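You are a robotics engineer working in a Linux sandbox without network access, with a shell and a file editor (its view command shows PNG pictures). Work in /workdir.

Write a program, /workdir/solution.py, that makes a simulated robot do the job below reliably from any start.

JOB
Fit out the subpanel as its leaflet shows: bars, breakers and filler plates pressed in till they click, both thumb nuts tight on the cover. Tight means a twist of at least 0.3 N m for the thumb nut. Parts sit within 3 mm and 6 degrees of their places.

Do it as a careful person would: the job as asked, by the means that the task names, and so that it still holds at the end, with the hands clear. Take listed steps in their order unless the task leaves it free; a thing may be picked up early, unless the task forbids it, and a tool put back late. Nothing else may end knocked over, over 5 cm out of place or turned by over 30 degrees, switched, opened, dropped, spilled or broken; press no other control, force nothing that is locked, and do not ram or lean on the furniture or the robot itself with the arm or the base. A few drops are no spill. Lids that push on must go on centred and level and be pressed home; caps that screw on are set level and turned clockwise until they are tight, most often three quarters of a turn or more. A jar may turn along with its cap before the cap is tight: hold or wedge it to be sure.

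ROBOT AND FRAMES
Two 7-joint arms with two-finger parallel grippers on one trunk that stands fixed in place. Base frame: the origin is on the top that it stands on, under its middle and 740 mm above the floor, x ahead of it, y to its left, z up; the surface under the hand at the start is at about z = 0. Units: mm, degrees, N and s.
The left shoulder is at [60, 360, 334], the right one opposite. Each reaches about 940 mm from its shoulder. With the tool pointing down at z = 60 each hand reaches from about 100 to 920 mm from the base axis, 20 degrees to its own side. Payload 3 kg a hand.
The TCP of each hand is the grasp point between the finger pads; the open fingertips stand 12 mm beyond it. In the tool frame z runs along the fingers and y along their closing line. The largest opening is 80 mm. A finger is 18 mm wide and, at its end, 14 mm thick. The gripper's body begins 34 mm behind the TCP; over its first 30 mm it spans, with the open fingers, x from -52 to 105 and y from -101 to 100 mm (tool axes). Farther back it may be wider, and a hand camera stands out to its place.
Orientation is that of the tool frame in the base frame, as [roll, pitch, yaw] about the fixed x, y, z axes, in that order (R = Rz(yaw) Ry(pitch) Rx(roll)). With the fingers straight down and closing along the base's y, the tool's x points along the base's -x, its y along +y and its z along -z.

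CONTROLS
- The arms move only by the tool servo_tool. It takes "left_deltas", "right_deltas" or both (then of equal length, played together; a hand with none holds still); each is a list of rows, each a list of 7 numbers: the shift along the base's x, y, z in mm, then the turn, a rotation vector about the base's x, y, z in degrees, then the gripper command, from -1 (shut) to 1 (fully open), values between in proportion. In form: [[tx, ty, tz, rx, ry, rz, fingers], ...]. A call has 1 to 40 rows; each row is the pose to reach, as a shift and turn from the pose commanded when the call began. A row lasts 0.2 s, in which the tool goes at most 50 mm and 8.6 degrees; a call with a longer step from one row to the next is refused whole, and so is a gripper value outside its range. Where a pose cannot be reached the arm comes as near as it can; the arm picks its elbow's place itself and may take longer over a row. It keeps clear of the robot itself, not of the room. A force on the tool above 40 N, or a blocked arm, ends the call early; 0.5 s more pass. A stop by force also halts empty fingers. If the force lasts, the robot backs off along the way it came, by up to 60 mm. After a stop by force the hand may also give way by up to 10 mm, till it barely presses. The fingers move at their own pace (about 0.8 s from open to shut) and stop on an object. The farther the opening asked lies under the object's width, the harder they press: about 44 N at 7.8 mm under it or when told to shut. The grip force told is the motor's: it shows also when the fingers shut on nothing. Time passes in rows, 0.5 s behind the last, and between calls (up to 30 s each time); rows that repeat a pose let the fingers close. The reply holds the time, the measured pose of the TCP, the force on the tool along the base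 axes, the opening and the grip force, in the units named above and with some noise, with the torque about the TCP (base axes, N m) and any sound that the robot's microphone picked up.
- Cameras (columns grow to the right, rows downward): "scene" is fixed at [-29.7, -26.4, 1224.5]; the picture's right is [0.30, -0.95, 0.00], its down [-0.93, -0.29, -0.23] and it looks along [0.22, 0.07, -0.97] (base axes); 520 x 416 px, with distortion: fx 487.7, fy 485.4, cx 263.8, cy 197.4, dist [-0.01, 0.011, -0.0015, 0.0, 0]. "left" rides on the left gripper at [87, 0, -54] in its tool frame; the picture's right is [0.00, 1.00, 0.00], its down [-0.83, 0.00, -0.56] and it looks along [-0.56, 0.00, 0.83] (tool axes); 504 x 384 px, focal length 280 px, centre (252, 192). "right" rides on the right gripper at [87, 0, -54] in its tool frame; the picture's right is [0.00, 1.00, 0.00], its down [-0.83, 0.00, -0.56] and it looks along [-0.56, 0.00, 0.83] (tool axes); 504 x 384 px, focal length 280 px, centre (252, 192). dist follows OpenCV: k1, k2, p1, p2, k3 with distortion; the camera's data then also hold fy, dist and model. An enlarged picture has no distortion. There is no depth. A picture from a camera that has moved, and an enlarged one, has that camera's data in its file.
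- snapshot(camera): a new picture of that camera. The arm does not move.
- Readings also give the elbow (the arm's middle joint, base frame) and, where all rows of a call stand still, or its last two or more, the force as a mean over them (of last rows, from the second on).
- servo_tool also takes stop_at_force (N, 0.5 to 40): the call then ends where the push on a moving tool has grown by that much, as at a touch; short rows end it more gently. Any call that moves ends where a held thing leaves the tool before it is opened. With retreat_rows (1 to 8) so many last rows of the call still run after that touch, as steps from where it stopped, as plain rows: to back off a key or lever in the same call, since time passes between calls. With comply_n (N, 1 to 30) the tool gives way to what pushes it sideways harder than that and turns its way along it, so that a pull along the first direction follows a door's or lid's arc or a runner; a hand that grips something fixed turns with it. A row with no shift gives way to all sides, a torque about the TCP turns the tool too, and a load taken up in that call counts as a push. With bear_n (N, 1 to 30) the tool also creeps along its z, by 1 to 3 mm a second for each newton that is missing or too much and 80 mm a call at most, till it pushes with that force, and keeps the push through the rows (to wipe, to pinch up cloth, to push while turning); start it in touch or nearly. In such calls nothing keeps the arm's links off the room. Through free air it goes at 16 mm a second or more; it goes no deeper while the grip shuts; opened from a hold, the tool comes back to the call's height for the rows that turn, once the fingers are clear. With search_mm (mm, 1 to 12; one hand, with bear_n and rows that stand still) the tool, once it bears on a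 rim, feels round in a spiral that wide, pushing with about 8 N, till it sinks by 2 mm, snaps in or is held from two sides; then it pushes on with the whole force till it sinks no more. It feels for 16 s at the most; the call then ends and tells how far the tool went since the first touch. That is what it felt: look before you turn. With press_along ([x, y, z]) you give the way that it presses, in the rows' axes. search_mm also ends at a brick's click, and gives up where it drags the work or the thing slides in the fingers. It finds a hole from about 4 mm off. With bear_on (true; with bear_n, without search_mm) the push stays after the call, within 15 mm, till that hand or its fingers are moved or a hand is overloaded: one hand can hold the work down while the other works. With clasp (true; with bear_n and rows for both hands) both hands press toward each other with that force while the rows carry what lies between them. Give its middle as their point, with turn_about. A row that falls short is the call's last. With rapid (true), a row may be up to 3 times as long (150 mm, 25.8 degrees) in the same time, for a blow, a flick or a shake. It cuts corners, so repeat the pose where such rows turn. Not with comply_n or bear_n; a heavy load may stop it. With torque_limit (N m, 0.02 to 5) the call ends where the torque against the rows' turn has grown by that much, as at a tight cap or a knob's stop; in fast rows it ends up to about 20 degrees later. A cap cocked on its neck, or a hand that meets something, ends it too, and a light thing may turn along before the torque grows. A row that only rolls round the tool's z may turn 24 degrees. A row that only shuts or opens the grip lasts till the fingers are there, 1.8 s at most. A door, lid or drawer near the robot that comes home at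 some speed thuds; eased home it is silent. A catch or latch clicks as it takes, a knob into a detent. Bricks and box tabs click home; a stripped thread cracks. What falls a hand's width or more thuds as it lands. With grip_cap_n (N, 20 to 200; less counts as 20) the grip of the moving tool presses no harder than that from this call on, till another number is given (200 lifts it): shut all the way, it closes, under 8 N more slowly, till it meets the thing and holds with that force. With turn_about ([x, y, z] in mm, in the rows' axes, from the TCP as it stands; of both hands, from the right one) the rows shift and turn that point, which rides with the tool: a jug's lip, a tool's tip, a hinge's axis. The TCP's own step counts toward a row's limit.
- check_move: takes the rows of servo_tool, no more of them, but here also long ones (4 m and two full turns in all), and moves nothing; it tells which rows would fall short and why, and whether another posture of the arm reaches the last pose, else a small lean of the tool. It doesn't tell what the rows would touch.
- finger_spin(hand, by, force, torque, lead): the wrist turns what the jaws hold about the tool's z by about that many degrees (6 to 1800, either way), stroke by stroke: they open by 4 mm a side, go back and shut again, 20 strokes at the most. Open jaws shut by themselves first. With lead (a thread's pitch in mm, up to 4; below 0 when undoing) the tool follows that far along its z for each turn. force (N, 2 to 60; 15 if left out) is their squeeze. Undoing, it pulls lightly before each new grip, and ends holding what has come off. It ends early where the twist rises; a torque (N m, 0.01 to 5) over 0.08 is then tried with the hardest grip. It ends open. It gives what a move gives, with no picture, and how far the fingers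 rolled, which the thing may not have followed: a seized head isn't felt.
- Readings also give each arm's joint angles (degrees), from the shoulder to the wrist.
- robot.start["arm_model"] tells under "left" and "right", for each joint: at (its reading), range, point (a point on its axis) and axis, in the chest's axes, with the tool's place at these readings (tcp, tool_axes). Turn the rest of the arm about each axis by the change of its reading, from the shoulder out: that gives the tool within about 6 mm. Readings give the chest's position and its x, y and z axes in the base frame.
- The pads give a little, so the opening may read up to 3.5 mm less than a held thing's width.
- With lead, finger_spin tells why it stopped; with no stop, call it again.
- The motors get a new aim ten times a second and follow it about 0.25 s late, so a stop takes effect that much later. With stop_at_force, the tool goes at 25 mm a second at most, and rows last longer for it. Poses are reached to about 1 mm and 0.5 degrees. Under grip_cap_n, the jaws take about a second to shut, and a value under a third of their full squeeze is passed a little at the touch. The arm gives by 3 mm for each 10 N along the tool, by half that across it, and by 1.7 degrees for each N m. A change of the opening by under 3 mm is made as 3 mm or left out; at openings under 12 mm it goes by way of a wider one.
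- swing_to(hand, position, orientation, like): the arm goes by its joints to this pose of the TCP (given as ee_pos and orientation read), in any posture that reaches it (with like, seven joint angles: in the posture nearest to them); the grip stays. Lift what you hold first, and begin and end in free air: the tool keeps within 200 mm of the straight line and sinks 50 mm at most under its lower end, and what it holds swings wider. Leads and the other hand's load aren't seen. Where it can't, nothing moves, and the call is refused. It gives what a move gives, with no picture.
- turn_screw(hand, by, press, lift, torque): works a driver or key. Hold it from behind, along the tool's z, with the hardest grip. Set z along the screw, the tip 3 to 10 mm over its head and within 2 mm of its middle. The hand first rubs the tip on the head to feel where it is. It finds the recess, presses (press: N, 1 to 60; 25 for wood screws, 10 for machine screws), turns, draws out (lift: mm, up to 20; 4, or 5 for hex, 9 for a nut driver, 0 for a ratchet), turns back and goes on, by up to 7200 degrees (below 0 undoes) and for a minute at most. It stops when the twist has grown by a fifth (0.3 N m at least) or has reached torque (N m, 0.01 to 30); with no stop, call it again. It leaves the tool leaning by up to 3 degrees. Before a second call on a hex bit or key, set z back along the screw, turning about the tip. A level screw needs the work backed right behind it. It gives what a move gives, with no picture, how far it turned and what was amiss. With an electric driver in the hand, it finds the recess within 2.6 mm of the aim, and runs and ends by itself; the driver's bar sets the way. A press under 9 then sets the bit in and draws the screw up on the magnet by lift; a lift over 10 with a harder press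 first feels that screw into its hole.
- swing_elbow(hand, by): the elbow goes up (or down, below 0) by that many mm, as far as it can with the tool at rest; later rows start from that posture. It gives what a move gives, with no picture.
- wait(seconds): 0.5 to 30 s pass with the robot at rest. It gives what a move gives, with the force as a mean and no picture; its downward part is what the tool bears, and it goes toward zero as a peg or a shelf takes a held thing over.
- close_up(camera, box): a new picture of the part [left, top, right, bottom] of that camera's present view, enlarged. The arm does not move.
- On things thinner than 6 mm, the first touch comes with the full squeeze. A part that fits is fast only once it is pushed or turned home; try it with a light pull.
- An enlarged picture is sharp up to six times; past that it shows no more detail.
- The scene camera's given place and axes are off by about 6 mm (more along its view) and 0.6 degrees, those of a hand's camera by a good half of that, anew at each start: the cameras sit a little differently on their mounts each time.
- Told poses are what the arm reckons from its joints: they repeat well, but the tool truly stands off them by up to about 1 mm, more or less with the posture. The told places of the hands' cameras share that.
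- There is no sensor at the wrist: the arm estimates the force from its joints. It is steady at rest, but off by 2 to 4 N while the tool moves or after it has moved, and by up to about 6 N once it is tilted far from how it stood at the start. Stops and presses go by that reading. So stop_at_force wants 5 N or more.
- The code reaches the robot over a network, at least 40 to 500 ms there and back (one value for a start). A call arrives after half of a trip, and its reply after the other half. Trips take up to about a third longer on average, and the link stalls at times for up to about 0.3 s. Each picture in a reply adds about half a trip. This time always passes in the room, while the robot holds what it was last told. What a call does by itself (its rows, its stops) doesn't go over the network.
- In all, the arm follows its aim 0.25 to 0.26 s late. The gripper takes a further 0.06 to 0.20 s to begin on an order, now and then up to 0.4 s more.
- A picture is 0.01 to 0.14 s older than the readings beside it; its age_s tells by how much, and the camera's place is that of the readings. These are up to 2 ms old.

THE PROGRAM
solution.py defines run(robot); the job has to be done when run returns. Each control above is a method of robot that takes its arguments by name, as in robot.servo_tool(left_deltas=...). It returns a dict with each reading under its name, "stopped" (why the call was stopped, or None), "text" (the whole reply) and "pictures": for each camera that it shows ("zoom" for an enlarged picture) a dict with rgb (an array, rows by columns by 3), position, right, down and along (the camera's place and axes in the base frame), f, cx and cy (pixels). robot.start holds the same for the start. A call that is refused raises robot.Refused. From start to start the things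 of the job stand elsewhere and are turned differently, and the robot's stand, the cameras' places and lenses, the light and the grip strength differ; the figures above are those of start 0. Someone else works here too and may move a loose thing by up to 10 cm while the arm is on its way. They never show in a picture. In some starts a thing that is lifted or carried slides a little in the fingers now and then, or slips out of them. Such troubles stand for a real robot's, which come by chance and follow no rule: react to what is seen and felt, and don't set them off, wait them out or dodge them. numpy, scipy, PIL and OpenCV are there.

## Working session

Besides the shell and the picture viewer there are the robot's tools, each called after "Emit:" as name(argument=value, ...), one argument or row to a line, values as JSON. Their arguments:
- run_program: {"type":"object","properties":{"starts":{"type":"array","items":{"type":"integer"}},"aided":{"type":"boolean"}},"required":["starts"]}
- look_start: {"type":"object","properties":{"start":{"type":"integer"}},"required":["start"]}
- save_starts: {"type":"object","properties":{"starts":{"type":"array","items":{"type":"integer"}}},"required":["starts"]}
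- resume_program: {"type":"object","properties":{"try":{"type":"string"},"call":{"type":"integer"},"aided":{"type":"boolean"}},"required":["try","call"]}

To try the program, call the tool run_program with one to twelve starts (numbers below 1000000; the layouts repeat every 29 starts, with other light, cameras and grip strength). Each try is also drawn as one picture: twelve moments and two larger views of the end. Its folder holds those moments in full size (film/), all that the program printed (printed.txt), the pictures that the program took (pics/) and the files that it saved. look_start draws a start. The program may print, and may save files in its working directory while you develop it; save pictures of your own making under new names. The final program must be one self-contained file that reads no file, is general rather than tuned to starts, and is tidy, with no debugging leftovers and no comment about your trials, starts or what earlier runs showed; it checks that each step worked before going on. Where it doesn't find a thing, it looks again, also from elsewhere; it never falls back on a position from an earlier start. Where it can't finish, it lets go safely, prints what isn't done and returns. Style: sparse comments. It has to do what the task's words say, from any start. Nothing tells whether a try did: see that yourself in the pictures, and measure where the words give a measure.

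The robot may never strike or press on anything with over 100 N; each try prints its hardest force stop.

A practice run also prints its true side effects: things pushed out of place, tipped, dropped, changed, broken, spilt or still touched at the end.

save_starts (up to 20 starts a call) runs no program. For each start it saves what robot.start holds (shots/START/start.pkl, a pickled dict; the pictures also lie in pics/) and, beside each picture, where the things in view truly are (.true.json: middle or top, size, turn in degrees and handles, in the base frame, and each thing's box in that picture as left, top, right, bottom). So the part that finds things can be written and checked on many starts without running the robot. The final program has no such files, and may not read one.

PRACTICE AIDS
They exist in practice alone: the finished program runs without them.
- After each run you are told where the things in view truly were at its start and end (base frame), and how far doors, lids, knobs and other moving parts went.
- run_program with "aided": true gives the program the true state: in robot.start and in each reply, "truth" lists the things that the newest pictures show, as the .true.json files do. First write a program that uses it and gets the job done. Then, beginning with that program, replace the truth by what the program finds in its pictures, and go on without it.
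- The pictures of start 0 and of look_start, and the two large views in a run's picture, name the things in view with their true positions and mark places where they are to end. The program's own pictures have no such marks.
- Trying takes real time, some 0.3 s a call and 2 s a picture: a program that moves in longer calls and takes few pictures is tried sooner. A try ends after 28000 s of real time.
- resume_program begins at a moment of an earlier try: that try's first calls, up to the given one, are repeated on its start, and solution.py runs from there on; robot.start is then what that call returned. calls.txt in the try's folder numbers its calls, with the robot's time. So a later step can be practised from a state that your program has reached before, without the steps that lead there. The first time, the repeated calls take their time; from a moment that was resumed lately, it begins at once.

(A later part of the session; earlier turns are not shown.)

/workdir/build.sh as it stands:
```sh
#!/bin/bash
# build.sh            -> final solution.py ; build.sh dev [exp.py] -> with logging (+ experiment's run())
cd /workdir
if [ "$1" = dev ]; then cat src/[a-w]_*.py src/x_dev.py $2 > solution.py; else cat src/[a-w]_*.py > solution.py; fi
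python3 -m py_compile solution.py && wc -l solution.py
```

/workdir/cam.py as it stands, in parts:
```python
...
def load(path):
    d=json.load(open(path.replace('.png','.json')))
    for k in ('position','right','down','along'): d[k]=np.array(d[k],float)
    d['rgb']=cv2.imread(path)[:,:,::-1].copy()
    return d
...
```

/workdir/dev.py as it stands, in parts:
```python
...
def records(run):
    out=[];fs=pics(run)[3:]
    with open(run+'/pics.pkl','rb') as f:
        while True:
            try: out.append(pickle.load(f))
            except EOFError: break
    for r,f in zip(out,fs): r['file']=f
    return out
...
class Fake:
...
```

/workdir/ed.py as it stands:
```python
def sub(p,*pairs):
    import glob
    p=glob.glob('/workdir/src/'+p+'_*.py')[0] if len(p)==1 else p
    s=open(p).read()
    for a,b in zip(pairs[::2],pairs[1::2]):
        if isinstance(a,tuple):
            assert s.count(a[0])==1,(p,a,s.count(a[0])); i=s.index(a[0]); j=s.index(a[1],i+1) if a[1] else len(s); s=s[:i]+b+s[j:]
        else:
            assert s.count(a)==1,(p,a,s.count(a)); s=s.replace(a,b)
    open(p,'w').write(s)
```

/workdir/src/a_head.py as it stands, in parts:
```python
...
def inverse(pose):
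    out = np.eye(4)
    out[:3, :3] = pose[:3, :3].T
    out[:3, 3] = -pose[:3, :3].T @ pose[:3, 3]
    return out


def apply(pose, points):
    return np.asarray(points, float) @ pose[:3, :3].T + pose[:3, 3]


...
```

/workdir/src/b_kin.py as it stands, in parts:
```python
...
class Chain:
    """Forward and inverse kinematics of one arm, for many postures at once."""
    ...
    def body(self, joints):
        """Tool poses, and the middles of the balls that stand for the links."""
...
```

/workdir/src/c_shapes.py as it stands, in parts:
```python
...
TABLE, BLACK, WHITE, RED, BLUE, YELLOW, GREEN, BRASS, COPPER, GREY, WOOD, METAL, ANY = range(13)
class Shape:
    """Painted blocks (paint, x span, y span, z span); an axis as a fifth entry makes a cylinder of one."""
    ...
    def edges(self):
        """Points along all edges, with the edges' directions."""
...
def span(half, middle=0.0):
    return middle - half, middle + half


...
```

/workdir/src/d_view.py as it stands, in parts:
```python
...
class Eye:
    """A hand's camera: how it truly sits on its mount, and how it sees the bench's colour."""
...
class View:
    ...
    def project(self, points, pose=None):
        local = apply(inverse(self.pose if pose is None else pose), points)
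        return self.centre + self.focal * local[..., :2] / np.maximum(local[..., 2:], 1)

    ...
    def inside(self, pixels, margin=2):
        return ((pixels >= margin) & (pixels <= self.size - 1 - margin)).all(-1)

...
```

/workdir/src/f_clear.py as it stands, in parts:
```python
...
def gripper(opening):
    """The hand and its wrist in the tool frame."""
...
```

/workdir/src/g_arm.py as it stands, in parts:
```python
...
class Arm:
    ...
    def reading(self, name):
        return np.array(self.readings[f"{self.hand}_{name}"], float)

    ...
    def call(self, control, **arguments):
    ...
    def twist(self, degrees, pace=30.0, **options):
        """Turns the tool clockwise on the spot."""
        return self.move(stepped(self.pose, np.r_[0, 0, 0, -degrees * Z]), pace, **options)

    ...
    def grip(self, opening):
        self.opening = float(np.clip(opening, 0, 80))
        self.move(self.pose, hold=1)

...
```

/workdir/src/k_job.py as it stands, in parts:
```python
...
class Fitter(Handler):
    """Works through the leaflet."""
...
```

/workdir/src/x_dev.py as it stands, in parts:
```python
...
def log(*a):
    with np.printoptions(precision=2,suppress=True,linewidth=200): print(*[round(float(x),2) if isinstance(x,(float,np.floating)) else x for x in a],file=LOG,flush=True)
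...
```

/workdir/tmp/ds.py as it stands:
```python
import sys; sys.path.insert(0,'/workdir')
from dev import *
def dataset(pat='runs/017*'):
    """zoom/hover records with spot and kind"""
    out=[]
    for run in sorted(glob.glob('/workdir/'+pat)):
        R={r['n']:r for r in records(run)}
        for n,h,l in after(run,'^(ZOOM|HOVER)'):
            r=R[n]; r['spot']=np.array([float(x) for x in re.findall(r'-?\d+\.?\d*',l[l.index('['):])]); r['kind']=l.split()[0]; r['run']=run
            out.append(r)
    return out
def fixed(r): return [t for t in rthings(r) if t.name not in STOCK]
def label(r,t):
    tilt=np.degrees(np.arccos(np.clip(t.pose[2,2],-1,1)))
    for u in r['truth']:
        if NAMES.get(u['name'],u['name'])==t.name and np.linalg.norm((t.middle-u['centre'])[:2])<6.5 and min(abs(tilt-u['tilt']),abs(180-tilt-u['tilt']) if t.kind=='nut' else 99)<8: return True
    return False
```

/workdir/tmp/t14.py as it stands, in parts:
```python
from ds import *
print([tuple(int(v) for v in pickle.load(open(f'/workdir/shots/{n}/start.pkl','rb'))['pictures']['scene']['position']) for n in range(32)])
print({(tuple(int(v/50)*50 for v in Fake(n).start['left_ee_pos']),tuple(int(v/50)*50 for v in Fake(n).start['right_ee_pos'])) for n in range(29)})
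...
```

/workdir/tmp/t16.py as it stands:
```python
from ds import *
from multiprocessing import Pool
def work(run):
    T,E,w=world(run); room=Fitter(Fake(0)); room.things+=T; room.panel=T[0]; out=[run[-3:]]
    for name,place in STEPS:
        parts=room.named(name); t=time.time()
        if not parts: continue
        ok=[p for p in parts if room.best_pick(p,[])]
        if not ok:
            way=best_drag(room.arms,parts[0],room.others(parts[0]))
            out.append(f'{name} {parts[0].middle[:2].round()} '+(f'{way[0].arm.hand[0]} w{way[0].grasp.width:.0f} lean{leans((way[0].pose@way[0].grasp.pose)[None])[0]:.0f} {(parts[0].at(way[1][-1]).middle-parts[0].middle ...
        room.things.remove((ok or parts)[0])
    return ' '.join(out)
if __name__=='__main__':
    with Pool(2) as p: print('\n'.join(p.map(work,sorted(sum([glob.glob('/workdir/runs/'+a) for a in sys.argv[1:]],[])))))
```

View /workdir/tmp/a.png

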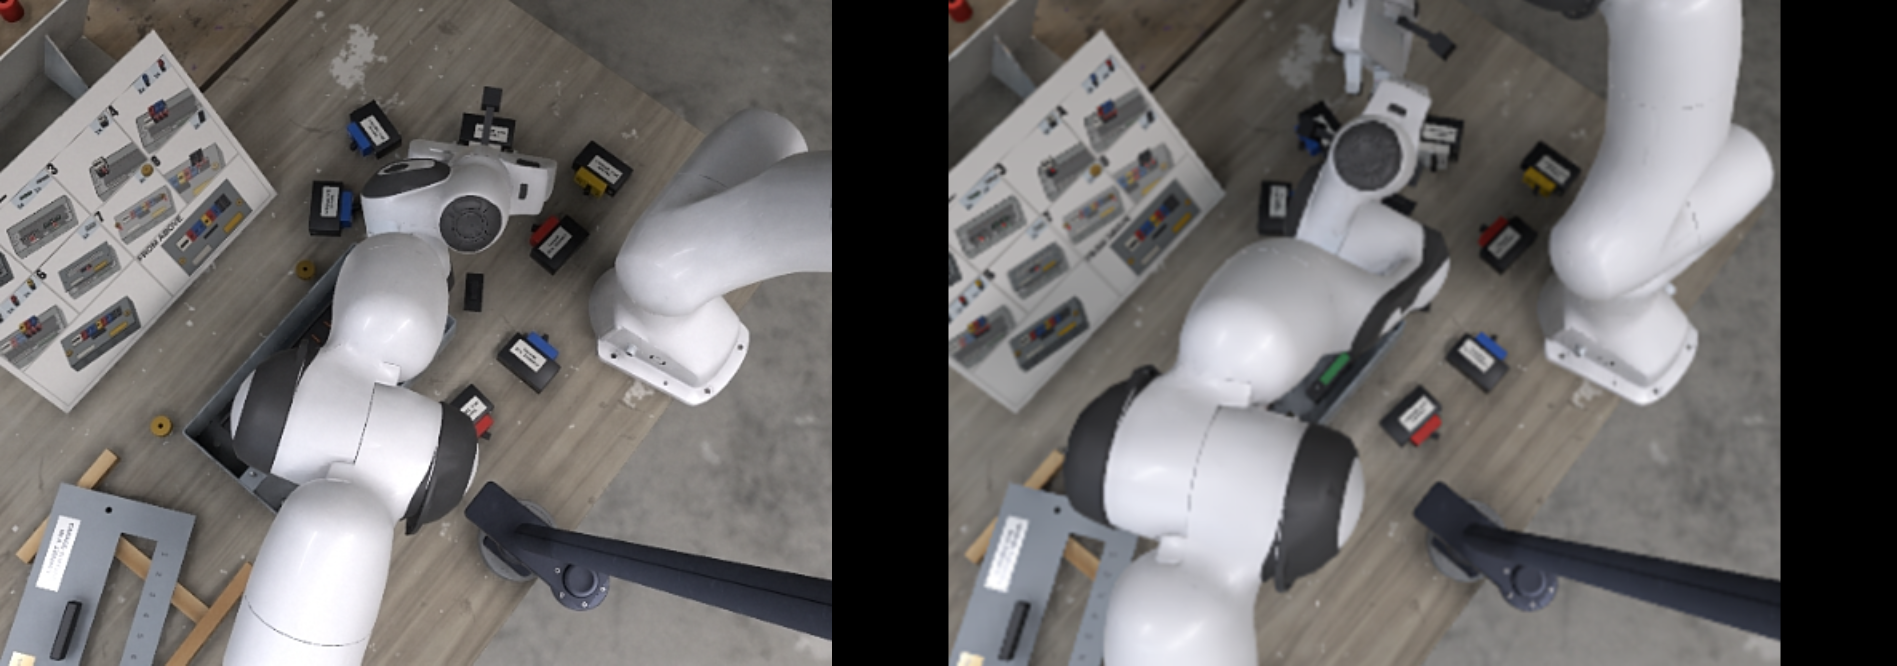

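```bash
cd /workdir && export OMP_NUM_THREADS=1; cat > tmp/n6.py <<'E'
from ds import *
room=Fitter(Fake(0)); print(room.left.chain.low,room.left.chain.high)
L=[]
for run in sorted(glob.glob('/workdir/runs/030*')+glob.glob('/workdir/runs/028*')+glob.glob('/workdir/runs/026*')):
    for r in records(run):
        if 'joints' not in r: continue
        arm=room.arms[r['hand']=='right']; t,b=arm.chain.body(r['joints']); d=np.linalg.norm(b[0][:,:2],axis=1)-Chain.RADII
        L.append((run[-12:],r['n'],r['who'],r['joints'],d.min().round(),b[0][d.argmin()].round()))
for l in sorted(L,key=lambda l:l[3][5])[:10]: print(*l)
print()
for l in sorted(L,key=lambda l:l[4])[:14]: print(*l)
print([l for l in L if l[0].endswith('97') and 285<l[1]<296])
E
cd tmp; python3 n6.py
```

```text
[-164.  -99. -164.    6. -164.  -33. -209.] [164.  99. 164. 174. 164. 179. 119.]
/026_start88 149 look<confirm<drag [  23.9   25.7  -25.4  122.6 -125.6  -33.4  -99.1] 239.0 [ 36. 305. 334.]
028_start106 356 look<gauge<gauge [ 55.2  56.8  -0.6  89.8 -18.7 -12.3  14.9] 149.0 [197.  77. 438.]
028_start106 354 look<gauge<gauge [ 52.5  45.4   2.8  96.4 -20.5  -7.1  14.9] 153.0 [188. 104. 499.]
028_start106 362 look<confirm<set_down [ 53.4  45.1   2.1  96.7 -18.8  -6.5  14.3] 150.0 [185. 103. 500.]
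/026_start88 240 look<gauge<gauge [ 47.2  15.6  10.  141.5  14.4  -4.   86.2] 173.0 [119. 203. 619.]
030_start113 208 look<gauge<gauge [ 46.5  15.7  10.3 141.4  12.5  -3.9  87.6] 174.0 [120. 203. 619.]
030_start102 154 look<gauge<gauge [ 48.9  15.6   8.7 141.3  15.9  -3.8  85. ] 171.0 [116. 202. 618.]
030_start107 228 look<gauge<gauge [ 46.   15.5  10.7 141.6  11.8  -3.8  88.2] 175.0 [120. 205. 619.]
/026_start93 190 look<gauge<gauge [  41.2   15.8   11.3  141.5  -11.5   -3.6 -101.4] 186.0 [133. 209. 619.]
/028_start99 274 look<gauge<gauge [ 46.3  15.6  10.7 141.3  13.2  -3.6  86.9] 175.0 [120. 204. 619.]

026_start105 341 look<confirm<drag [ 54.3  15.7  24.5 136.7 -57.4  22.3 -89.6] 37.0 [ 95.   5. 299.]
026_start105 226 look<confirm<drag [ 59.7  11.6  17.6 141.7 -54.9  20.2 -87.8] 39.0 [ 95. -20. 301.]
026_start105 249 look<confirm<drag [ 58.   15.9  19.8 136.1 -55.7  20.2 -94.2] 43.0 [100.   9. 297.]
028_start106 1092 look<gauge<gauge [ 54.3  21.   33.3 133.  -49.3  21.7  63.2] 46.0 [108.  -1. 440.]
026_start105 333 look<confirm<drag [ 53.7  15.7  23.4 136.8 -56.7  21.1 -91.9] 47.0 [105.   4. 298.]
/028_start90 1096 look<confirm<drag [ 44.2  23.8  34.4 131.6 -51.4  13.5  42.2] 47.0 [100.  34. 290.]
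/028_start98 488 look<gauge<gauge [ 32.2  14.6  41.1 142.4 -20.9  28.   66.5] 48.0 [105.   8. 321.]
028_start106 1085 look<confirm<pick [ 53.   21.2  34.2 133.2 -49.9  21.2  63. ] 49.0 [111.   0. 439.]
/028_start98 481 look<confirm<pick [ 31.   14.9  42.2 142.3 -21.6  28.2  67. ] 49.0 [106.   8. 321.]
026_start105 329 look<confirm<drag [ 34.7  17.9  43.  138.1 -64.9  25.5 -86.7] 50.0 [108.  -8. 302.]
030_start112 673 look<confirm<pick [ 11.2  36.   69.1 133.6 -51.   44.9 -45. ] 50.0 [104.  26. 336.]
030_start112 691 look<confirm<pick [ 10.9  35.9  69.2 133.8 -51.4  44.6 -44.7] 50.0 [105.  25. 336.]
030_start112 697 look<gauge<gauge [ 11.2  35.4  68.9 133.8 -50.7  44.3 -45.1] 50.0 [104.  26. 336.]
026_start105 278 look<confirm<drag [ 35.4  18.4  42.4 137.2 -65.   25.7 -85.9] 51.0 [109.  -3. 302.]
[('/026_start97', 289, 'look<gauge<gauge', array([ -3.5,  16.5,  -0.9, 133.2,   0.5,  30.4,  -4.5]), np.float64(239.0), array([ 64., 300., 334.])), ('/026_start97', 291, 'look<gauge<gauge', array([ -3.5,  16.5,  -0.8, 133.3,   0.4,  30.2,  -4.8]), np.float64(239.0), array([ 64., 300., 334.])), ('/026_start97', 293, 'look<gauge<gauge', array([ -3.7,  28.9,  -0.6, 131.2,   0.8,  20. ,  -5.1]), np.float64(239.0), array([ 64., 300., 334.])), ('/028_start97', 289, 'look<confirm<set_down', array([-14.9,  18.9,  -1.7, 126.6,  38.9,  51.3,  44.1]), np.float64(243.0), array([ 75., 302., 334.])), ('/028_start97', 293, 'look<confirm<pick', array([-2.8, 44.8, -0.7, 82.6, -2.1, 97.8, -2.9]), np.float64(239.0), array([ 63., 300., 334.]))]
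```

```bash
cd /workdir && export OMP_NUM_THREADS=1; cat > tmp/e14.py <<'E'
def _run(robot):
    def show(tag,r):
        print(tag,r['left_ee_pos'],r['left_joint angles'],r['left_elbow'],[l for l in r['text'].split('\n') if 'leant' in l or 'stopped' in l])
    def go(*d,n=8):
        show(d,robot.servo_tool(left_deltas=[[*(np.array(d)*k/n).tolist(),0.55] for k in range(1,n+1)],stop_at_force=10))
    go(0,0,12,0,0,0)
    go(0,0,-20,0,0,0)
    go(0,0,20,0,0,0)
    go(0,0,0,0,0,-10)
    go(0,0,-30,0,0,0)
    robot.swing_to(hand='right',position=[300,-560,330],orientation=[-110,0,0])
    robot.snapshot(camera='right')
E
./build.sh dev tmp/e14.py
```

```text
2130 solution.py
```

Emit:
resume_program(
  try="030_start104",
  call=332,
  aided=true,
)

```text
start 104: the program ran to its end; ended at 671 s after 7 calls; force stops 0; side effects: none; picture: runs/032_start104/film.png
truly, at the start (base frame, mm): subpanel cover middle [344.0, 430.0, 23.0], turned 116.0 degrees; white neutral bar middle [518.0, 55.0, 12.0], turned -71.0 degrees; green ground bar middle [455.0, 1.0, 7.0], turned -89.0 degrees; white main breaker middle [378.0, -413.0, 25.0], turned 139.0 degrees; red breaker middle [143.0, -82.0, 12.0], turned -168.0 degrees; blue breaker middle [484.0, -204.0, 12.0], turned -124.0 degrees; blue breaker middle [526.0, -325.0, 12.0], turned 92.0 degrees; yellow breaker middle [227.0, -485.0, 12.0], turned 109.0 degrees; red breaker middle [216.0, -363.0, 12.0], turned 15.0 degrees; blue breaker middle [132.0, -210.0, 12.0], turned -72.0 degrees; filler plate middle [253.0, -231.0, 11.0], turned 34.0 degrees; filler plate middle [369.0, -316.0, 11.0], turned 102.0 degrees; thumb nut middle [455.0, 182.0, 9.0], turned 73.0 degrees; thumb nut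 middle [455.0, -106.0, 9.0], turned -154.0 degrees; subpanel leaflet middle [664.0, 40.0, 133.0], turned -90.0 degrees; manifold leaflet middle [886.0, 30.0, 133.0], turned 90.0 degrees
truly, at the end (base frame, mm): subpanel cover middle [344.0, 430.0, 23.0], turned 116.0 degrees; green ground bar middle [273.0, -66.0, 42.0], turned 90.0 degrees; white main breaker middle [378.0, -413.0, 25.0], turned 139.0 degrees; red breaker middle [143.0, -82.0, 12.0], turned -168.0 degrees; blue breaker middle [484.0, -204.0, 12.0], turned -124.0 degrees; blue breaker middle [526.0, -325.0, 12.0], turned 92.0 degrees; yellow breaker middle [227.0, -485.0, 12.0], turned 109.0 degrees; red breaker middle [216.0, -363.0, 12.0], turned 15.0 degrees; blue breaker middle [132.0, -210.0, 12.0], turned -72.0 degrees; filler plate middle [253.0, -231.0, 11.0], turned 34.0 degrees; filler plate middle [369.0, -316.0, 11.0], turned 102.0 degrees; thumb nut middle [455.0, 182.0, 9.0], turned 73.0 degrees
(0, 0, 12, 0, 0, 0) [363.2, -387.4, 69.4] [70.4, 60.2, -11.6, 77.6, -63.3, -4.6, -106.6] [181.0, 70.0, 421.1] []
(0, 0, -20, 0, 0, 0) [363.1, -390.4, 56.8] [71.9, 62.8, -14.1, 75.2, -63.3, -5.9, -104.2] [177.8, 63.9, 407.2] ['the left forearm leant on something, up to 26 N']
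(0, 0, 20, 0, 0, 0) [362.4, -388.0, 70.3] [70.3, 60.0, -11.4, 77.6, -63.6, -4.4, -106.4] [181.1, 70.1, 422.2] ['the left forearm leant on something, up to 30 N']
(0, 0, 0, 0, 0, -10) [363.1, -387.1, 69.8] [58.8, 61.2, 2.6, 76.9, -65.9, -5.8, -122.9] [221.0, 86.8, 414.0] []
(0, 0, -30, 0, 0, 0) [362.8, -389.4, 66.9] [59.4, 62.0, 1.9, 75.9, -65.9, -6.2, -122.2] [219.0, 85.1, 408.9] ['the left forearm leant on something, up to 14 N', 'stopped in row 4 (left hand): the arm was blocked (forearm on something outside); the commanded pose is now the measured one']
```

```bash
cd /workdir && python3 -c "
import cv2,numpy as np,glob
f=sorted(glob.glob('/workdir/runs/032_start104/pics/*right.png'))[-1]
a=cv2.resize(cv2.imread(f),None,fx=1.6,fy=1.6)
f=sorted(glob.glob('/workdir/runs/031_start104/pics/*right.png'))[-1]
b=cv2.resize(cv2.imread(f),None,fx=1.6,fy=1.6)
cv2.imwrite('/workdir/tmp/a.png',np.hstack([a,b]))"
```

```text
(no output)
```

View /workdir/tmp/a.png

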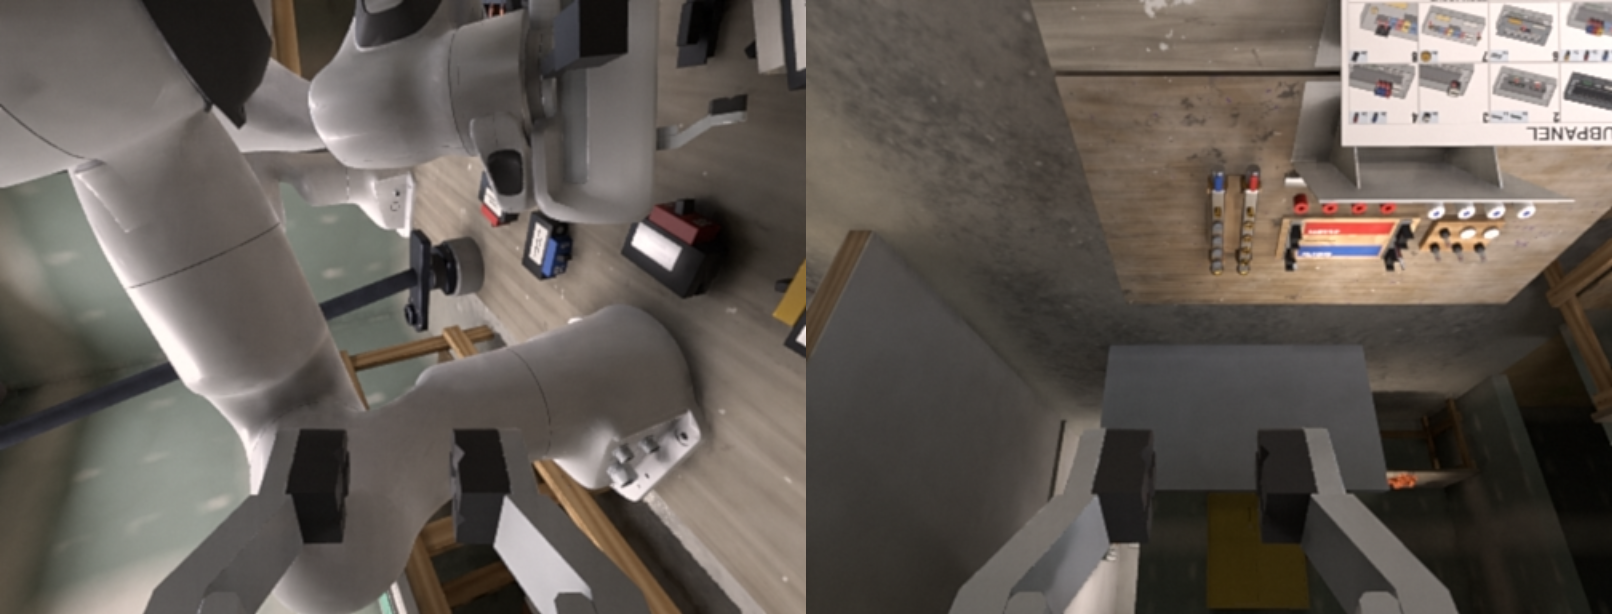

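```bash
cd /workdir && export OMP_NUM_THREADS=1; cat > tmp/n7.py <<'E'
from ds import *
room=Fitter(Fake(0)); ims=[]
def draw(pic,js,sc=1.5):
    v=View(pic,Eye()); im=cv2.resize(v.rgb[:,:,::-1],None,fx=sc,fy=sc)
    for arm,j in zip(room.arms,js):
        if j is None: continue
        t,b=arm.chain.body(np.array(j))
        for c,r in list(zip(b[0],Chain.RADII))[9:]:
            z=apply(inverse(v.pose),c)[2]; cv2.circle(im,tuple(int(x) for x in v.project(c)*sc),int(r*v.focal/z*sc),(0,255,0),1)
        for p in v.project(apply(t[0],gripper(60).edges[0])): cv2.circle(im,tuple(int(x) for x in p*sc),0,(0,0,255))
    ims.append(im[:576,:756])
s=pickle.load(open('/workdir/shots/0/start.pkl','rb'))
draw(s['pictures']['scene'],[s['left_joint angles'],s['right_joint angles']])
s=pickle.load(open('/workdir/shots/17/start.pkl','rb'))
draw(s['pictures']['scene'],[s['left_joint angles'],s['right_joint angles']])
draw(load('/workdir/runs/031_start104/pics/378_scene.png'),[[71.3, 62.0, -13.1, 76.3, -63.2, -5.4, -105.3],None])
draw(load(sorted(glob.glob('/workdir/runs/032_start104/pics/*right.png'))[-1]),[[59.4, 62.0, 1.9, 75.9, -65.9, -6.2, -122.2],None])
cv2.imwrite('/workdir/tmp/a.png',np.vstack([np.hstack(ims[:2]),np.hstack(ims[2:])]))
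for a in room.arms: print(a.chain.axes)
E
cd tmp; python3 n7.py
```

```text
[[ 0.    0.   -1.  ]
 [-0.09  1.    0.  ]
 [ 0.28  0.03 -0.96]
 [-0.08  1.    0.  ]
 [-0.84 -0.07  0.54]
 [-0.08  1.    0.  ]
 [-0.    0.    1.  ]]
[[ 0.    0.    1.  ]
 [-0.47  0.88  0.  ]
 [ 0.14  0.07  0.99]
 [-0.55  0.84  0.01]
 [ 0.73  0.48 -0.49]
 [-0.55  0.83  0.  ]
 [-0.    0.   -1.  ]]
```

View /workdir/tmp/a.png

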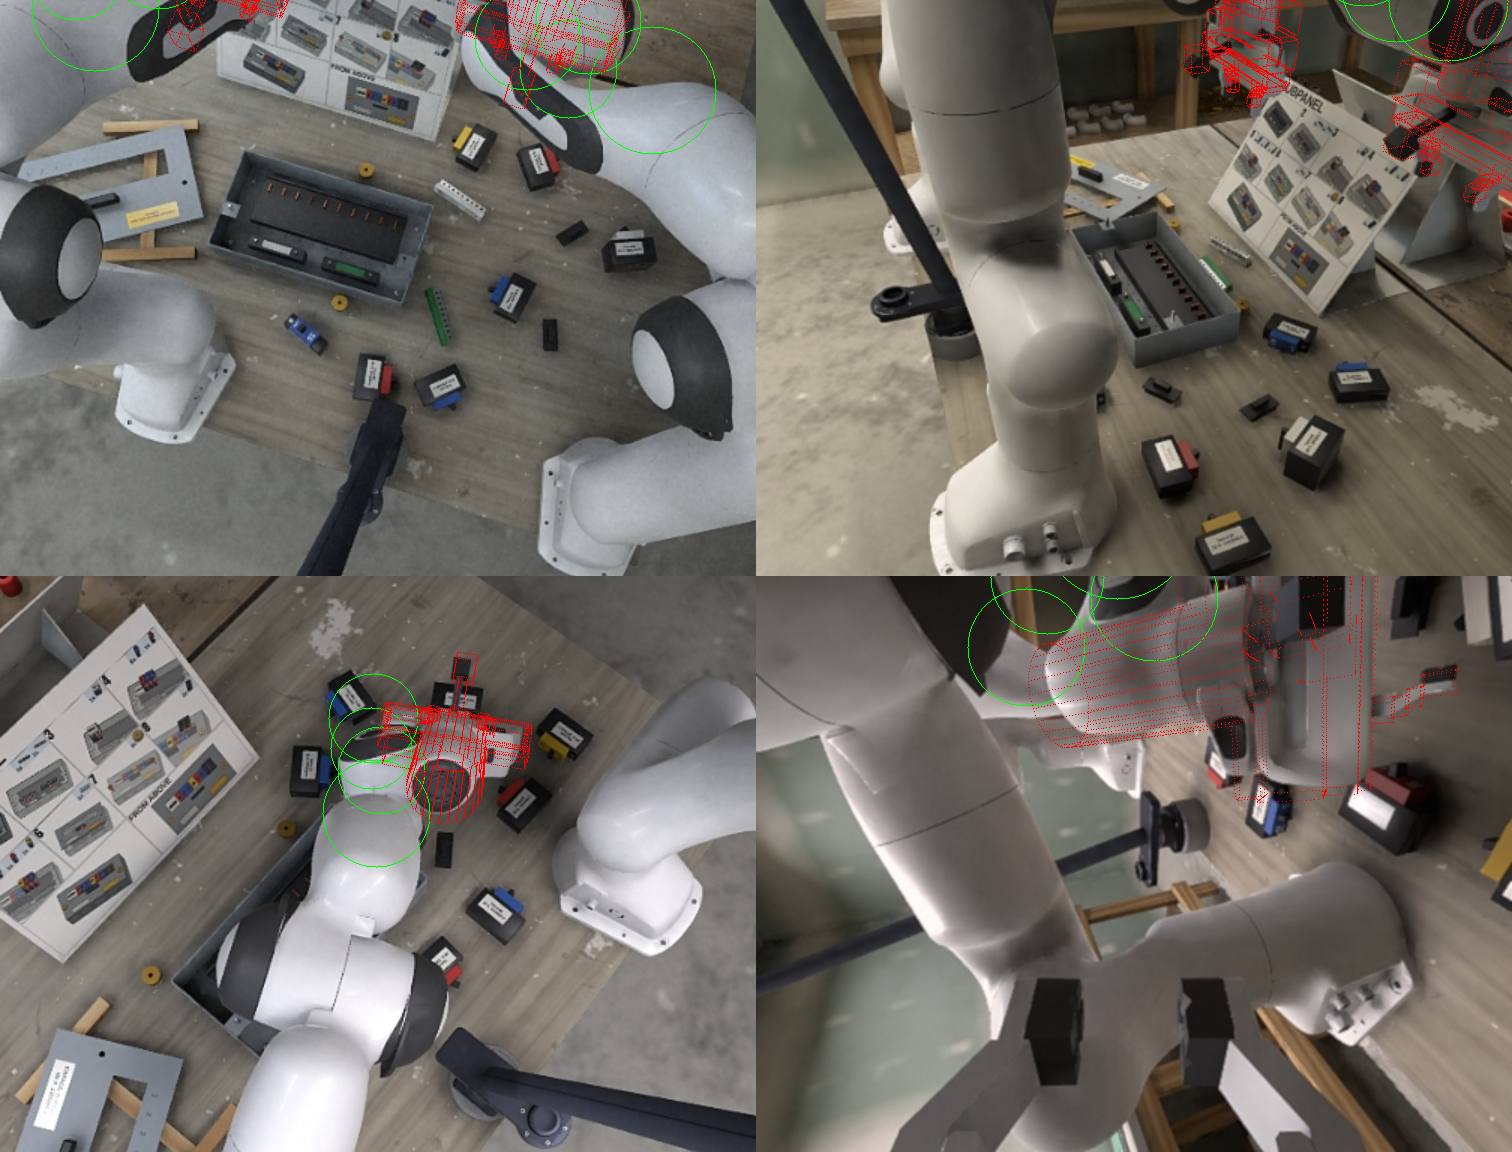

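```bash
cd /workdir && export OMP_NUM_THREADS=1; python3 - <<'E'
from ed import sub
sub('b','''        forearm = axes[:, 4] * ((wrist - elbow) * axes[:, 4]).sum(1, keepdims=True)
''','''        forearm, bulge = axes[:, 4] * ((wrist - elbow) * axes[:, 4]).sum(1, keepdims=True), self.side * axes[:, 5]
''','wrist - 0.2 * forearm + 55 * axes[:, 5], wrist + 70 * axes[:, 5], wrist]','wrist - 0.2 * forearm + 55 * bulge, wrist + 70 * bulge, wrist]',
' * np.sign(self.axes[0, 2])',' * self.side',
'''        self.skews =''','''        self.side = np.sign(self.axes[0, 2])  # the arms are mirror images
        self.skews =''')
E
cat > tmp/n8.py <<'E'
from ds import *
room=Fitter(Fake(0)); ims={0:[],1:[]}
for n in range(29):
    s=pickle.load(open(f'/workdir/shots/{n}/start.pkl','rb')); v=View(s['pictures']['scene'],Eye())
    for k,arm in enumerate(room.arms):
        t,b=arm.chain.body(np.array(s[arm.hand+'_joint angles'])); c=apply(t[0],(40,0,-190)); p=v.project(c); z=apply(inverse(v.pose),c)[2]; h=230*v.focal/z
        if not v.inside(p,h*0.5): continue
        sc=180/h; M=np.array([[sc,0,180-sc*p[0]],[0,sc,180-sc*p[1]]]); im=cv2.warpAffine(v.rgb[:,:,::-1],M,(360,360),flags=cv2.INTER_CUBIC)
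        P=lambda x:(v.project(x)-p)*sc+180
        for c,r in list(zip(b[0],Chain.RADII))[9:]:
            cv2.circle(im,tuple(int(x) for x in P(c)),int(r*v.focal/apply(inverse(v.pose),c)[2]*sc),(0,255,0),1)
        for blk,col in ((gripper(80).blocks[-3],(0,0,255)),(gripper(80).blocks[-2],(255,0,0))):
            for q in P(apply(t[0],Shape(blk).edges[0])): cv2.circle(im,tuple(int(x) for x in q),0,col)
        cv2.putText(im,f'{n} {arm.hand}',(3,14),0,.5,(0,255,255)); ims[k].append(im)
print([len(v) for v in ims.values()])
cv2.imwrite('/workdir/tmp/a.png',np.vstack([np.hstack((ims[k]*4)[:4]) for k in (0,1)]))
E
cd tmp; python3 n8.py
```

```text
[2, 0]Traceback (most recent call last):
  File "/workdir/tmp/n8.py", line 16, in <module>
    cv2.imwrite('/workdir/tmp/a.png',np.vstack([np.hstack((ims[k]*4)[:4]) for k in (0,1)]))
                                                ~~~~~~~~~^^^^^^^^^^^^^^^^
    return _nx.concatenate(arrs, 1, dtype=dtype, casting=casting)
           ~~~~~~~~~~~~~~~^^^^^^^^^^^^^^^^^^^^^^^^^^^^^^^^^^^^^^^
ValueError: need at least one array to concatenate
```

View /workdir/tmp/a.png

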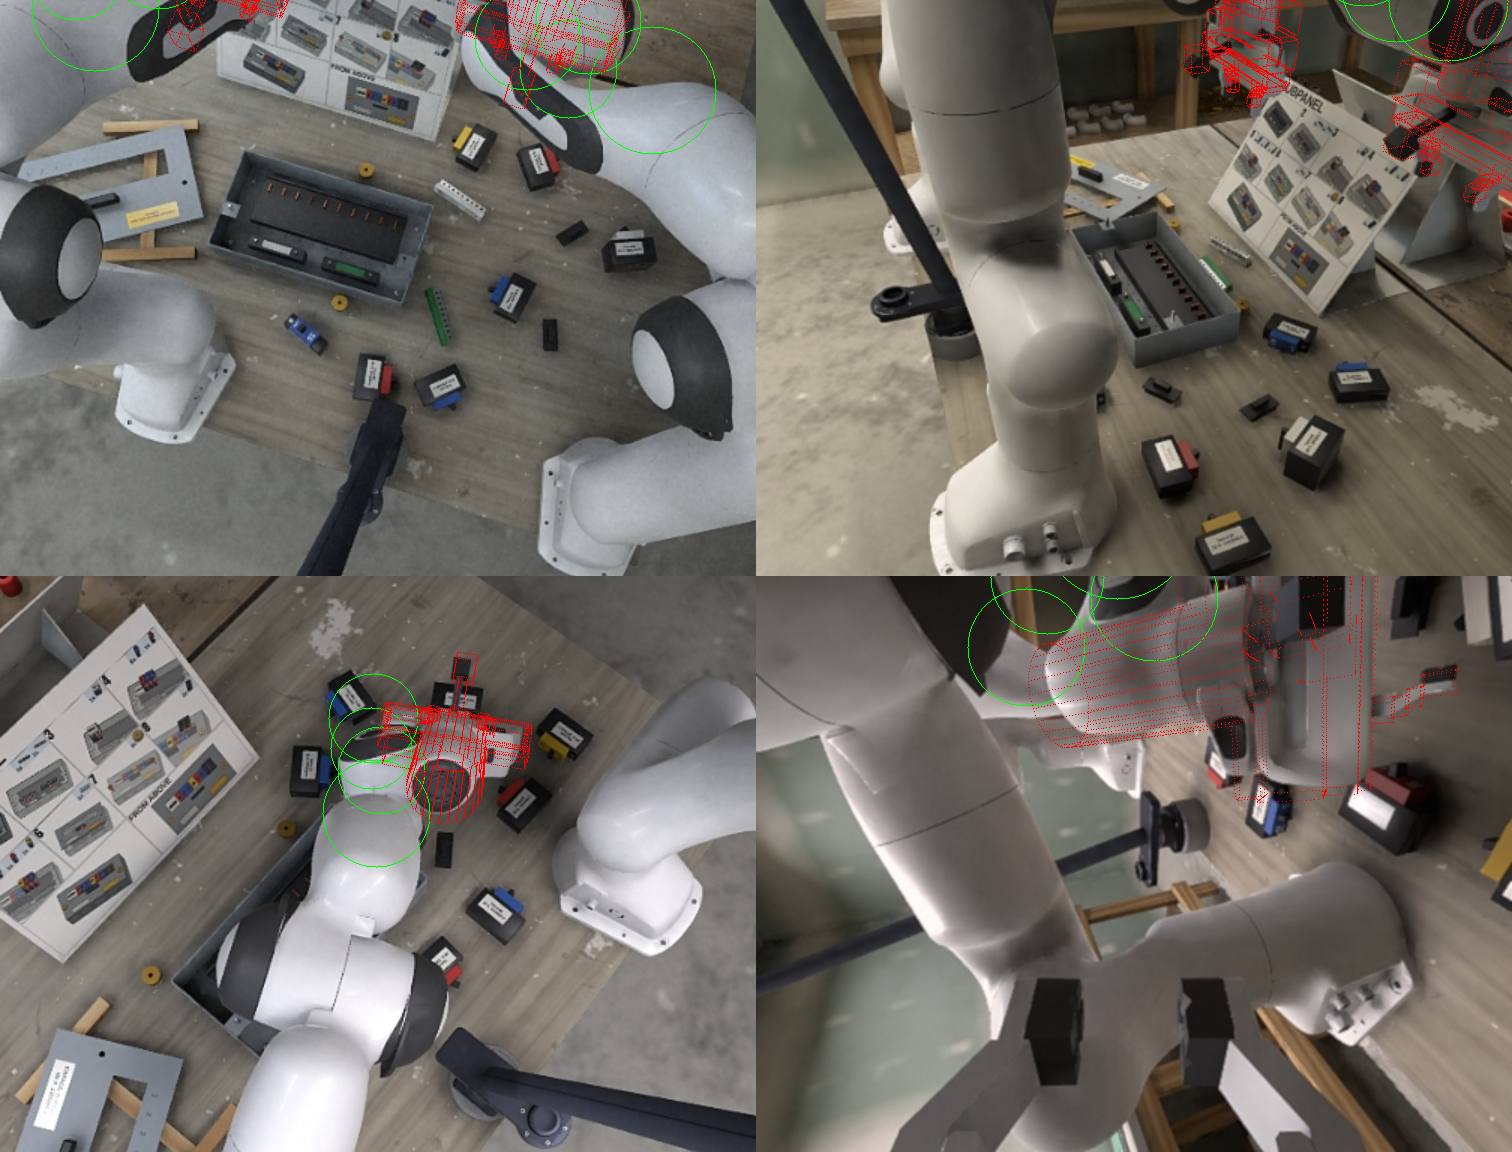

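```bash
cd /workdir && cat > tmp/e15.py <<'E'
def _run(robot):
    robot.swing_to(hand='right',position=[480,-130,170],orientation=[180,0,180])
    robot.swing_to(hand='left',position=[480,200,170],orientation=[180,0,180])
    r=robot.wait(seconds=1)
    print(r['left_joint angles'],r['right_joint angles'])
    robot.snapshot(camera='scene')
E
./build.sh dev tmp/e15.py
```

```text
2125 solution.py
```

Emit:
run_program(
  starts=[0],
  aided=true,
)

```text
start 0: the program ran to its end; ended at 5 s after 4 calls; force stops 0; side effects: none; picture: runs/033_start0/film.png
truly, at the start (base frame, mm): subpanel cover middle [277.0, 601.0, 22.0], turned -58.0 degrees; white neutral bar middle [461.0, -9.0, 7.0], turned 71.0 degrees; green ground bar middle [247.0, -35.0, 7.0], turned 33.0 degrees; white main breaker middle [454.0, -308.0, 25.0], turned 40.0 degrees; red breaker middle [111.0, 35.0, 12.0], turned -62.0 degrees; blue breaker middle [145.0, 169.0, 35.0], turned 157.0 degrees; blue breaker middle [316.0, -134.0, 12.0], turned 99.0 degrees; yellow breaker middle [564.0, 4.0, 12.0], turned 96.0 degrees; red breaker middle [565.0, -130.0, 12.0], turned -36.0 degrees; blue breaker middle [122.0, -76.0, 12.0], turned -119.0 degrees; filler plate middle [458.0, -213.0, 11.0], turned 49.0 degrees; filler plate middle [271.0, -222.0, 11.0], turned -73.0 degrees; thumb nut middle [216.0, 134.0, 9.0], turned -91.0 degrees; thumb nut middle [460.0, 166.0, 9.0], turned 9.0 degrees; subpanel leaflet middle [652.0, 275.0, 133.0], turned -91.0 degrees; cover rest middle [310.0, 521.0, 9.0], turned -70.0 degrees
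truly, at the end (base frame, mm): subpanel cover middle [277.0, 601.0, 22.0], turned -58.0 degrees; white neutral bar middle [461.0, -9.0, 7.0], turned 71.0 degrees; green ground bar middle [247.0, -35.0, 7.0], turned 33.0 degrees; white main breaker middle [454.0, -308.0, 25.0], turned 40.0 degrees; red breaker middle [111.0, 35.0, 12.0], turned -62.0 degrees; blue breaker middle [145.0, 169.0, 35.0], turned 157.0 degrees; blue breaker middle [316.0, -134.0, 12.0], turned 99.0 degrees; yellow breaker middle [564.0, 4.0, 12.0], turned 96.0 degrees; red breaker middle [565.0, -130.0, 12.0], turned -36.0 degrees; blue breaker middle [122.0, -76.0, 12.0], turned -119.0 degrees; filler plate middle [458.0, -213.0, 11.0], turned 49.0 degrees; filler plate middle [271.0, -222.0, 11.0], turned -73.0 degrees; thumb nut middle [216.0, 134.0, 9.0], turned -91.0 degrees; thumb nut middle [460.0, 166.0, 9.0], turned 9.0 degrees; subpanel leaflet middle [652.0, 275.0, 133.0], turned -91.0 degrees; cover rest middle [310.0, 521.0, 9.0], turned -70.0 degrees
[5.5, -0.4, 15.3, 146.7, 0.4, 33.9, 20.8] [25.1, 3.7, 3.6, 141.3, -0.4, 35.0, 29.0]
```

```bash
cd /workdir && export OMP_NUM_THREADS=1; cat > tmp/n8.py <<'E'
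from ds import *
room=Fitter(Fake(0)); v=View(load(sorted(glob.glob('/workdir/runs/033_start0/pics/*scene.png'))[-1]),Eye()); sc=3
raw=cv2.resize(v.rgb[:,:,::-1],None,fx=sc,fy=sc,interpolation=cv2.INTER_CUBIC); im=raw.copy()
for arm,j in zip(room.arms,([5.5, -0.4, 15.3, 146.7, 0.4, 33.9, 20.8],[25.1, 3.7, 3.6, 141.3, -0.4, 35.0, 29.0])):
    t,b=arm.chain.body(np.array(j)); P=lambda x:v.project(x)*sc
    for c,r in list(zip(b[0],Chain.RADII))[9:]:
        cv2.circle(im,tuple(int(x) for x in P(c)),int(r*v.focal/apply(inverse(v.pose),c)[2]*sc),(0,255,0),1)
    for blk,col in ((gripper(80).blocks[-3],(0,0,255)),(gripper(80).blocks[-2],(255,0,0))):
        for q in P(apply(t[0],Shape(blk).edges[0])): cv2.circle(im,tuple(int(x) for x in q),0,col)
cv2.imwrite('/workdir/tmp/a.png',np.vstack([raw[:420],im[:420]]))
E
cd tmp; python3 n8.py
```

```text
(no output)
```

View /workdir/tmp/a.png

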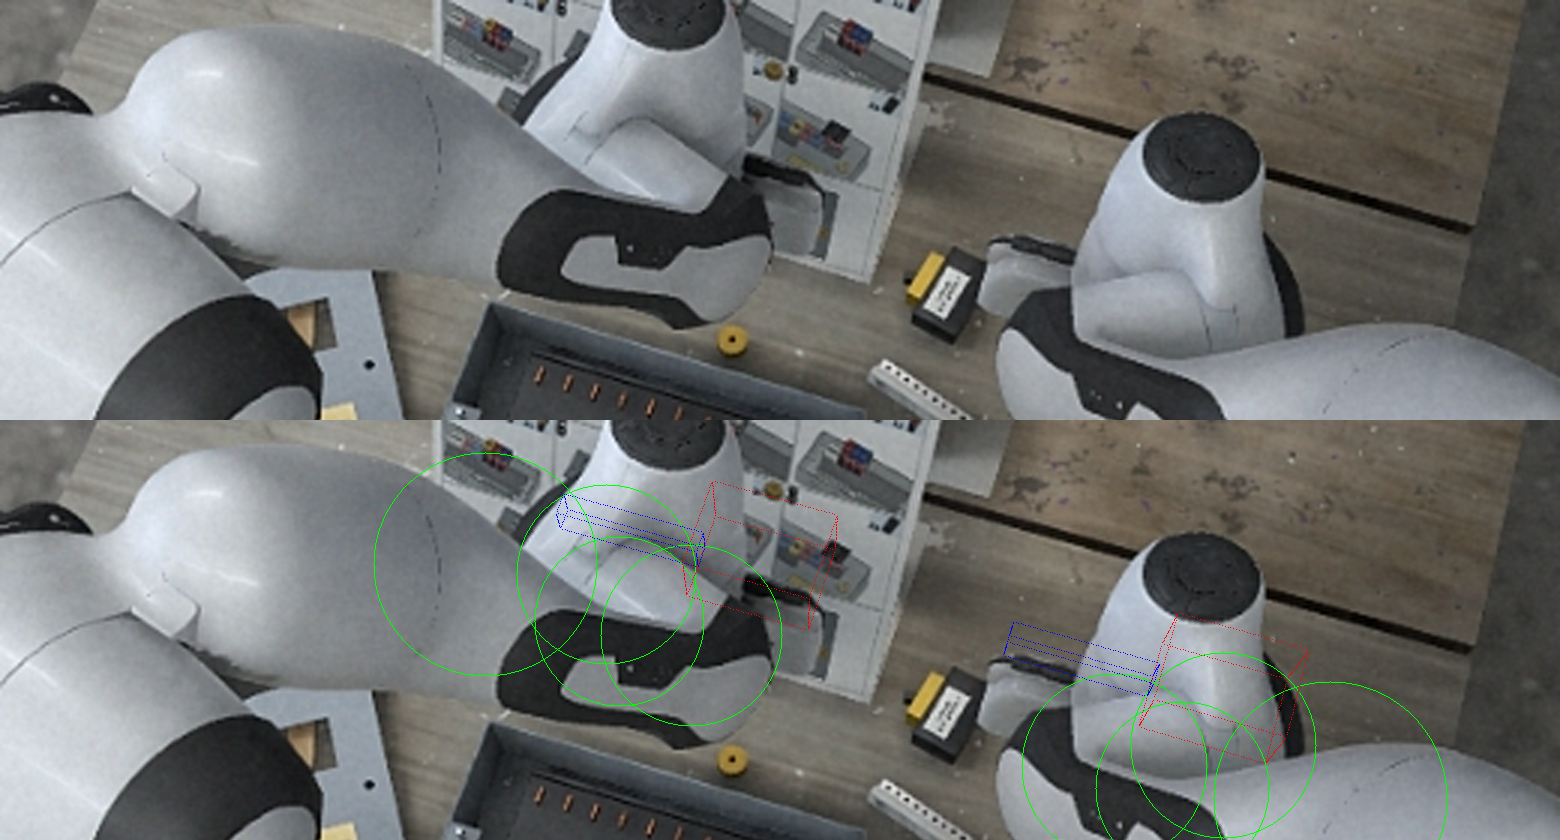

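```bash
cd /workdir && export OMP_NUM_THREADS=1; python3 - <<'E'
from ed import sub
sub('f','(ANY, span(33), (-90, 0), (-156, -112)), (ANY, span(8), (0, 104), (-130, -110))','(ANY, span(33), span(90), (-156, -112)), (ANY, span(8), span(104), (-130, -110))')
E
ls -d runs/0{26,28,30}*/world.pkl | sed 's/.*runs.//;s/.world.pkl//' | tr '\n' ' '; cd tmp; time python3 t16.py '030*' '028*' | cut -c1-400
```

```text
026_start100 026_start105 026_start106 026_start88 026_start89 026_start90 026_start92 026_start93 026_start94 026_start95 026_start96 026_start97 028_start100 028_start105 028_start106 028_start89 028_start90 028_start92 028_start93 028_start94 028_start96 028_start97 028_start98 028_start99 030_start101 030_start102 030_start103 030_start104 030_start107 030_start108 030_start109 030_start110 030_start111 030_start112 030_start113 030_start114 100 filler plate [  60. -152.] l w0 lean40 [ 72. -12.] 0 4s |
105 green bar [208. 132.] r w43 lean0 [ -24. -240.] 48 2s | filler plate [150. -19.] l w0 lean0 [ 24. -24.] 0 1s |
106 white bar [487. 243.] l w43 lean0 [-24. -36.] 60 5s | green bar [427.   3.] l w50 lean0 [ 36. -48.] -12 1s | filler plate [  57. -193.] l w0 lean40 [84.  0.] 0 3s |
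t89 white bar [440. 200.] l w43 lean15 [48. 60.] -36 2s |
t90 white bar [453. 200.] l w50 lean0 [ 132. -252.] 0 3s | yellow breaker [364.  -3.] l w31 lean0 [ 24. -24.] -12 2s | filler plate [131. 216.] r w0 lean15 [  0. -12.] 0 2s |
t92 white bar [441. 271.] l w36 lean0 [ 12. 120.] 72 3s |
t93 thumb nut [433.  82.] r w0 lean15 [ 24. -24.] 0 1s |
t94
t96 green bar [192. 253.] r w43 lean0 [-36. -84.] -24 2s |
t97 white bar [494.  95.] l w50 lean0 [  0. 168.] 36 3s |
t98
t99 white bar [489. 245.] l w41 lean0 [-12. -24.] 84 2s | green bar [494. 132.] l w43 lean0 [  0. -72.] 0 2s | main breaker [182. 260.] r w31 lean15 [-24. -36.] 0 4s | filler plate [ 59. -86.] l w0 lean40 [ 84. -12.] 0 3s |
101
102
103
104 green bar [454.   3.] l w50 lean0 [ 48. -48.] 48 2s |
107 white bar [521. 100.] l w50 lean0 [-36. -36.] 24 1s |
108 white bar [538. 243.] l w41 lean0 [-48.  60.] 60 2s | filler plate [90. 46.] r w0 lean40 [36. 84.] 0 2s |
109 white bar [494. 175.] l w50 lean0 [ 12. -48.] -48 1s |
110
111 white bar [517. 204.] l w50 lean0 [-24. 168.] 72 3s | green bar [450.  47.] l w36 lean0 [ 12. -48.] -48 1s | thumb nut [203. 229.] r w0 lean15 [-24. -36.] 0 2s |
112 white bar [432. 237.] l w43 lean15 [48. 48.] -36 1s |
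113 white bar [491. 245.] l w41 lean0 [-12.  24.] 60 2s | filler plate [174. 220.] r w0 lean0 [-36. -36.] 0 2s |
114
real	2m23.350s
user	4m23.996s
sys	0m0.801s
```

```bash
cd /workdir && cat > tmp/e16.py <<'E'
_so=Fitter.screw_on
def screw_on(s,arm,tool):
    _so(s,arm,tool)
    tz=lambda: float(arm.reading('wrist_torque')[2])
    out=[]; arm.twist(-60); arm.twist(10); arm.call('wait',seconds=1); out.append(tz())
    arm.grip(0); arm.call('wait',seconds=1); out.append(tz()); g=arm.reading('gripper_force')
    for k in range(4): arm.twist(8,6); out.append(tz())
    arm.call('wait',seconds=1); out.append(tz())
    arm.grip(35); arm.call('wait',seconds=1); out.append(tz())
    log('SLIP',arm.hand,g,out)
Fitter.screw_on=screw_on
E
./build.sh dev tmp/e16.py; mkdir -p bak/run034; cp src/* bak/run034/
```

```text
2130 solution.py
```

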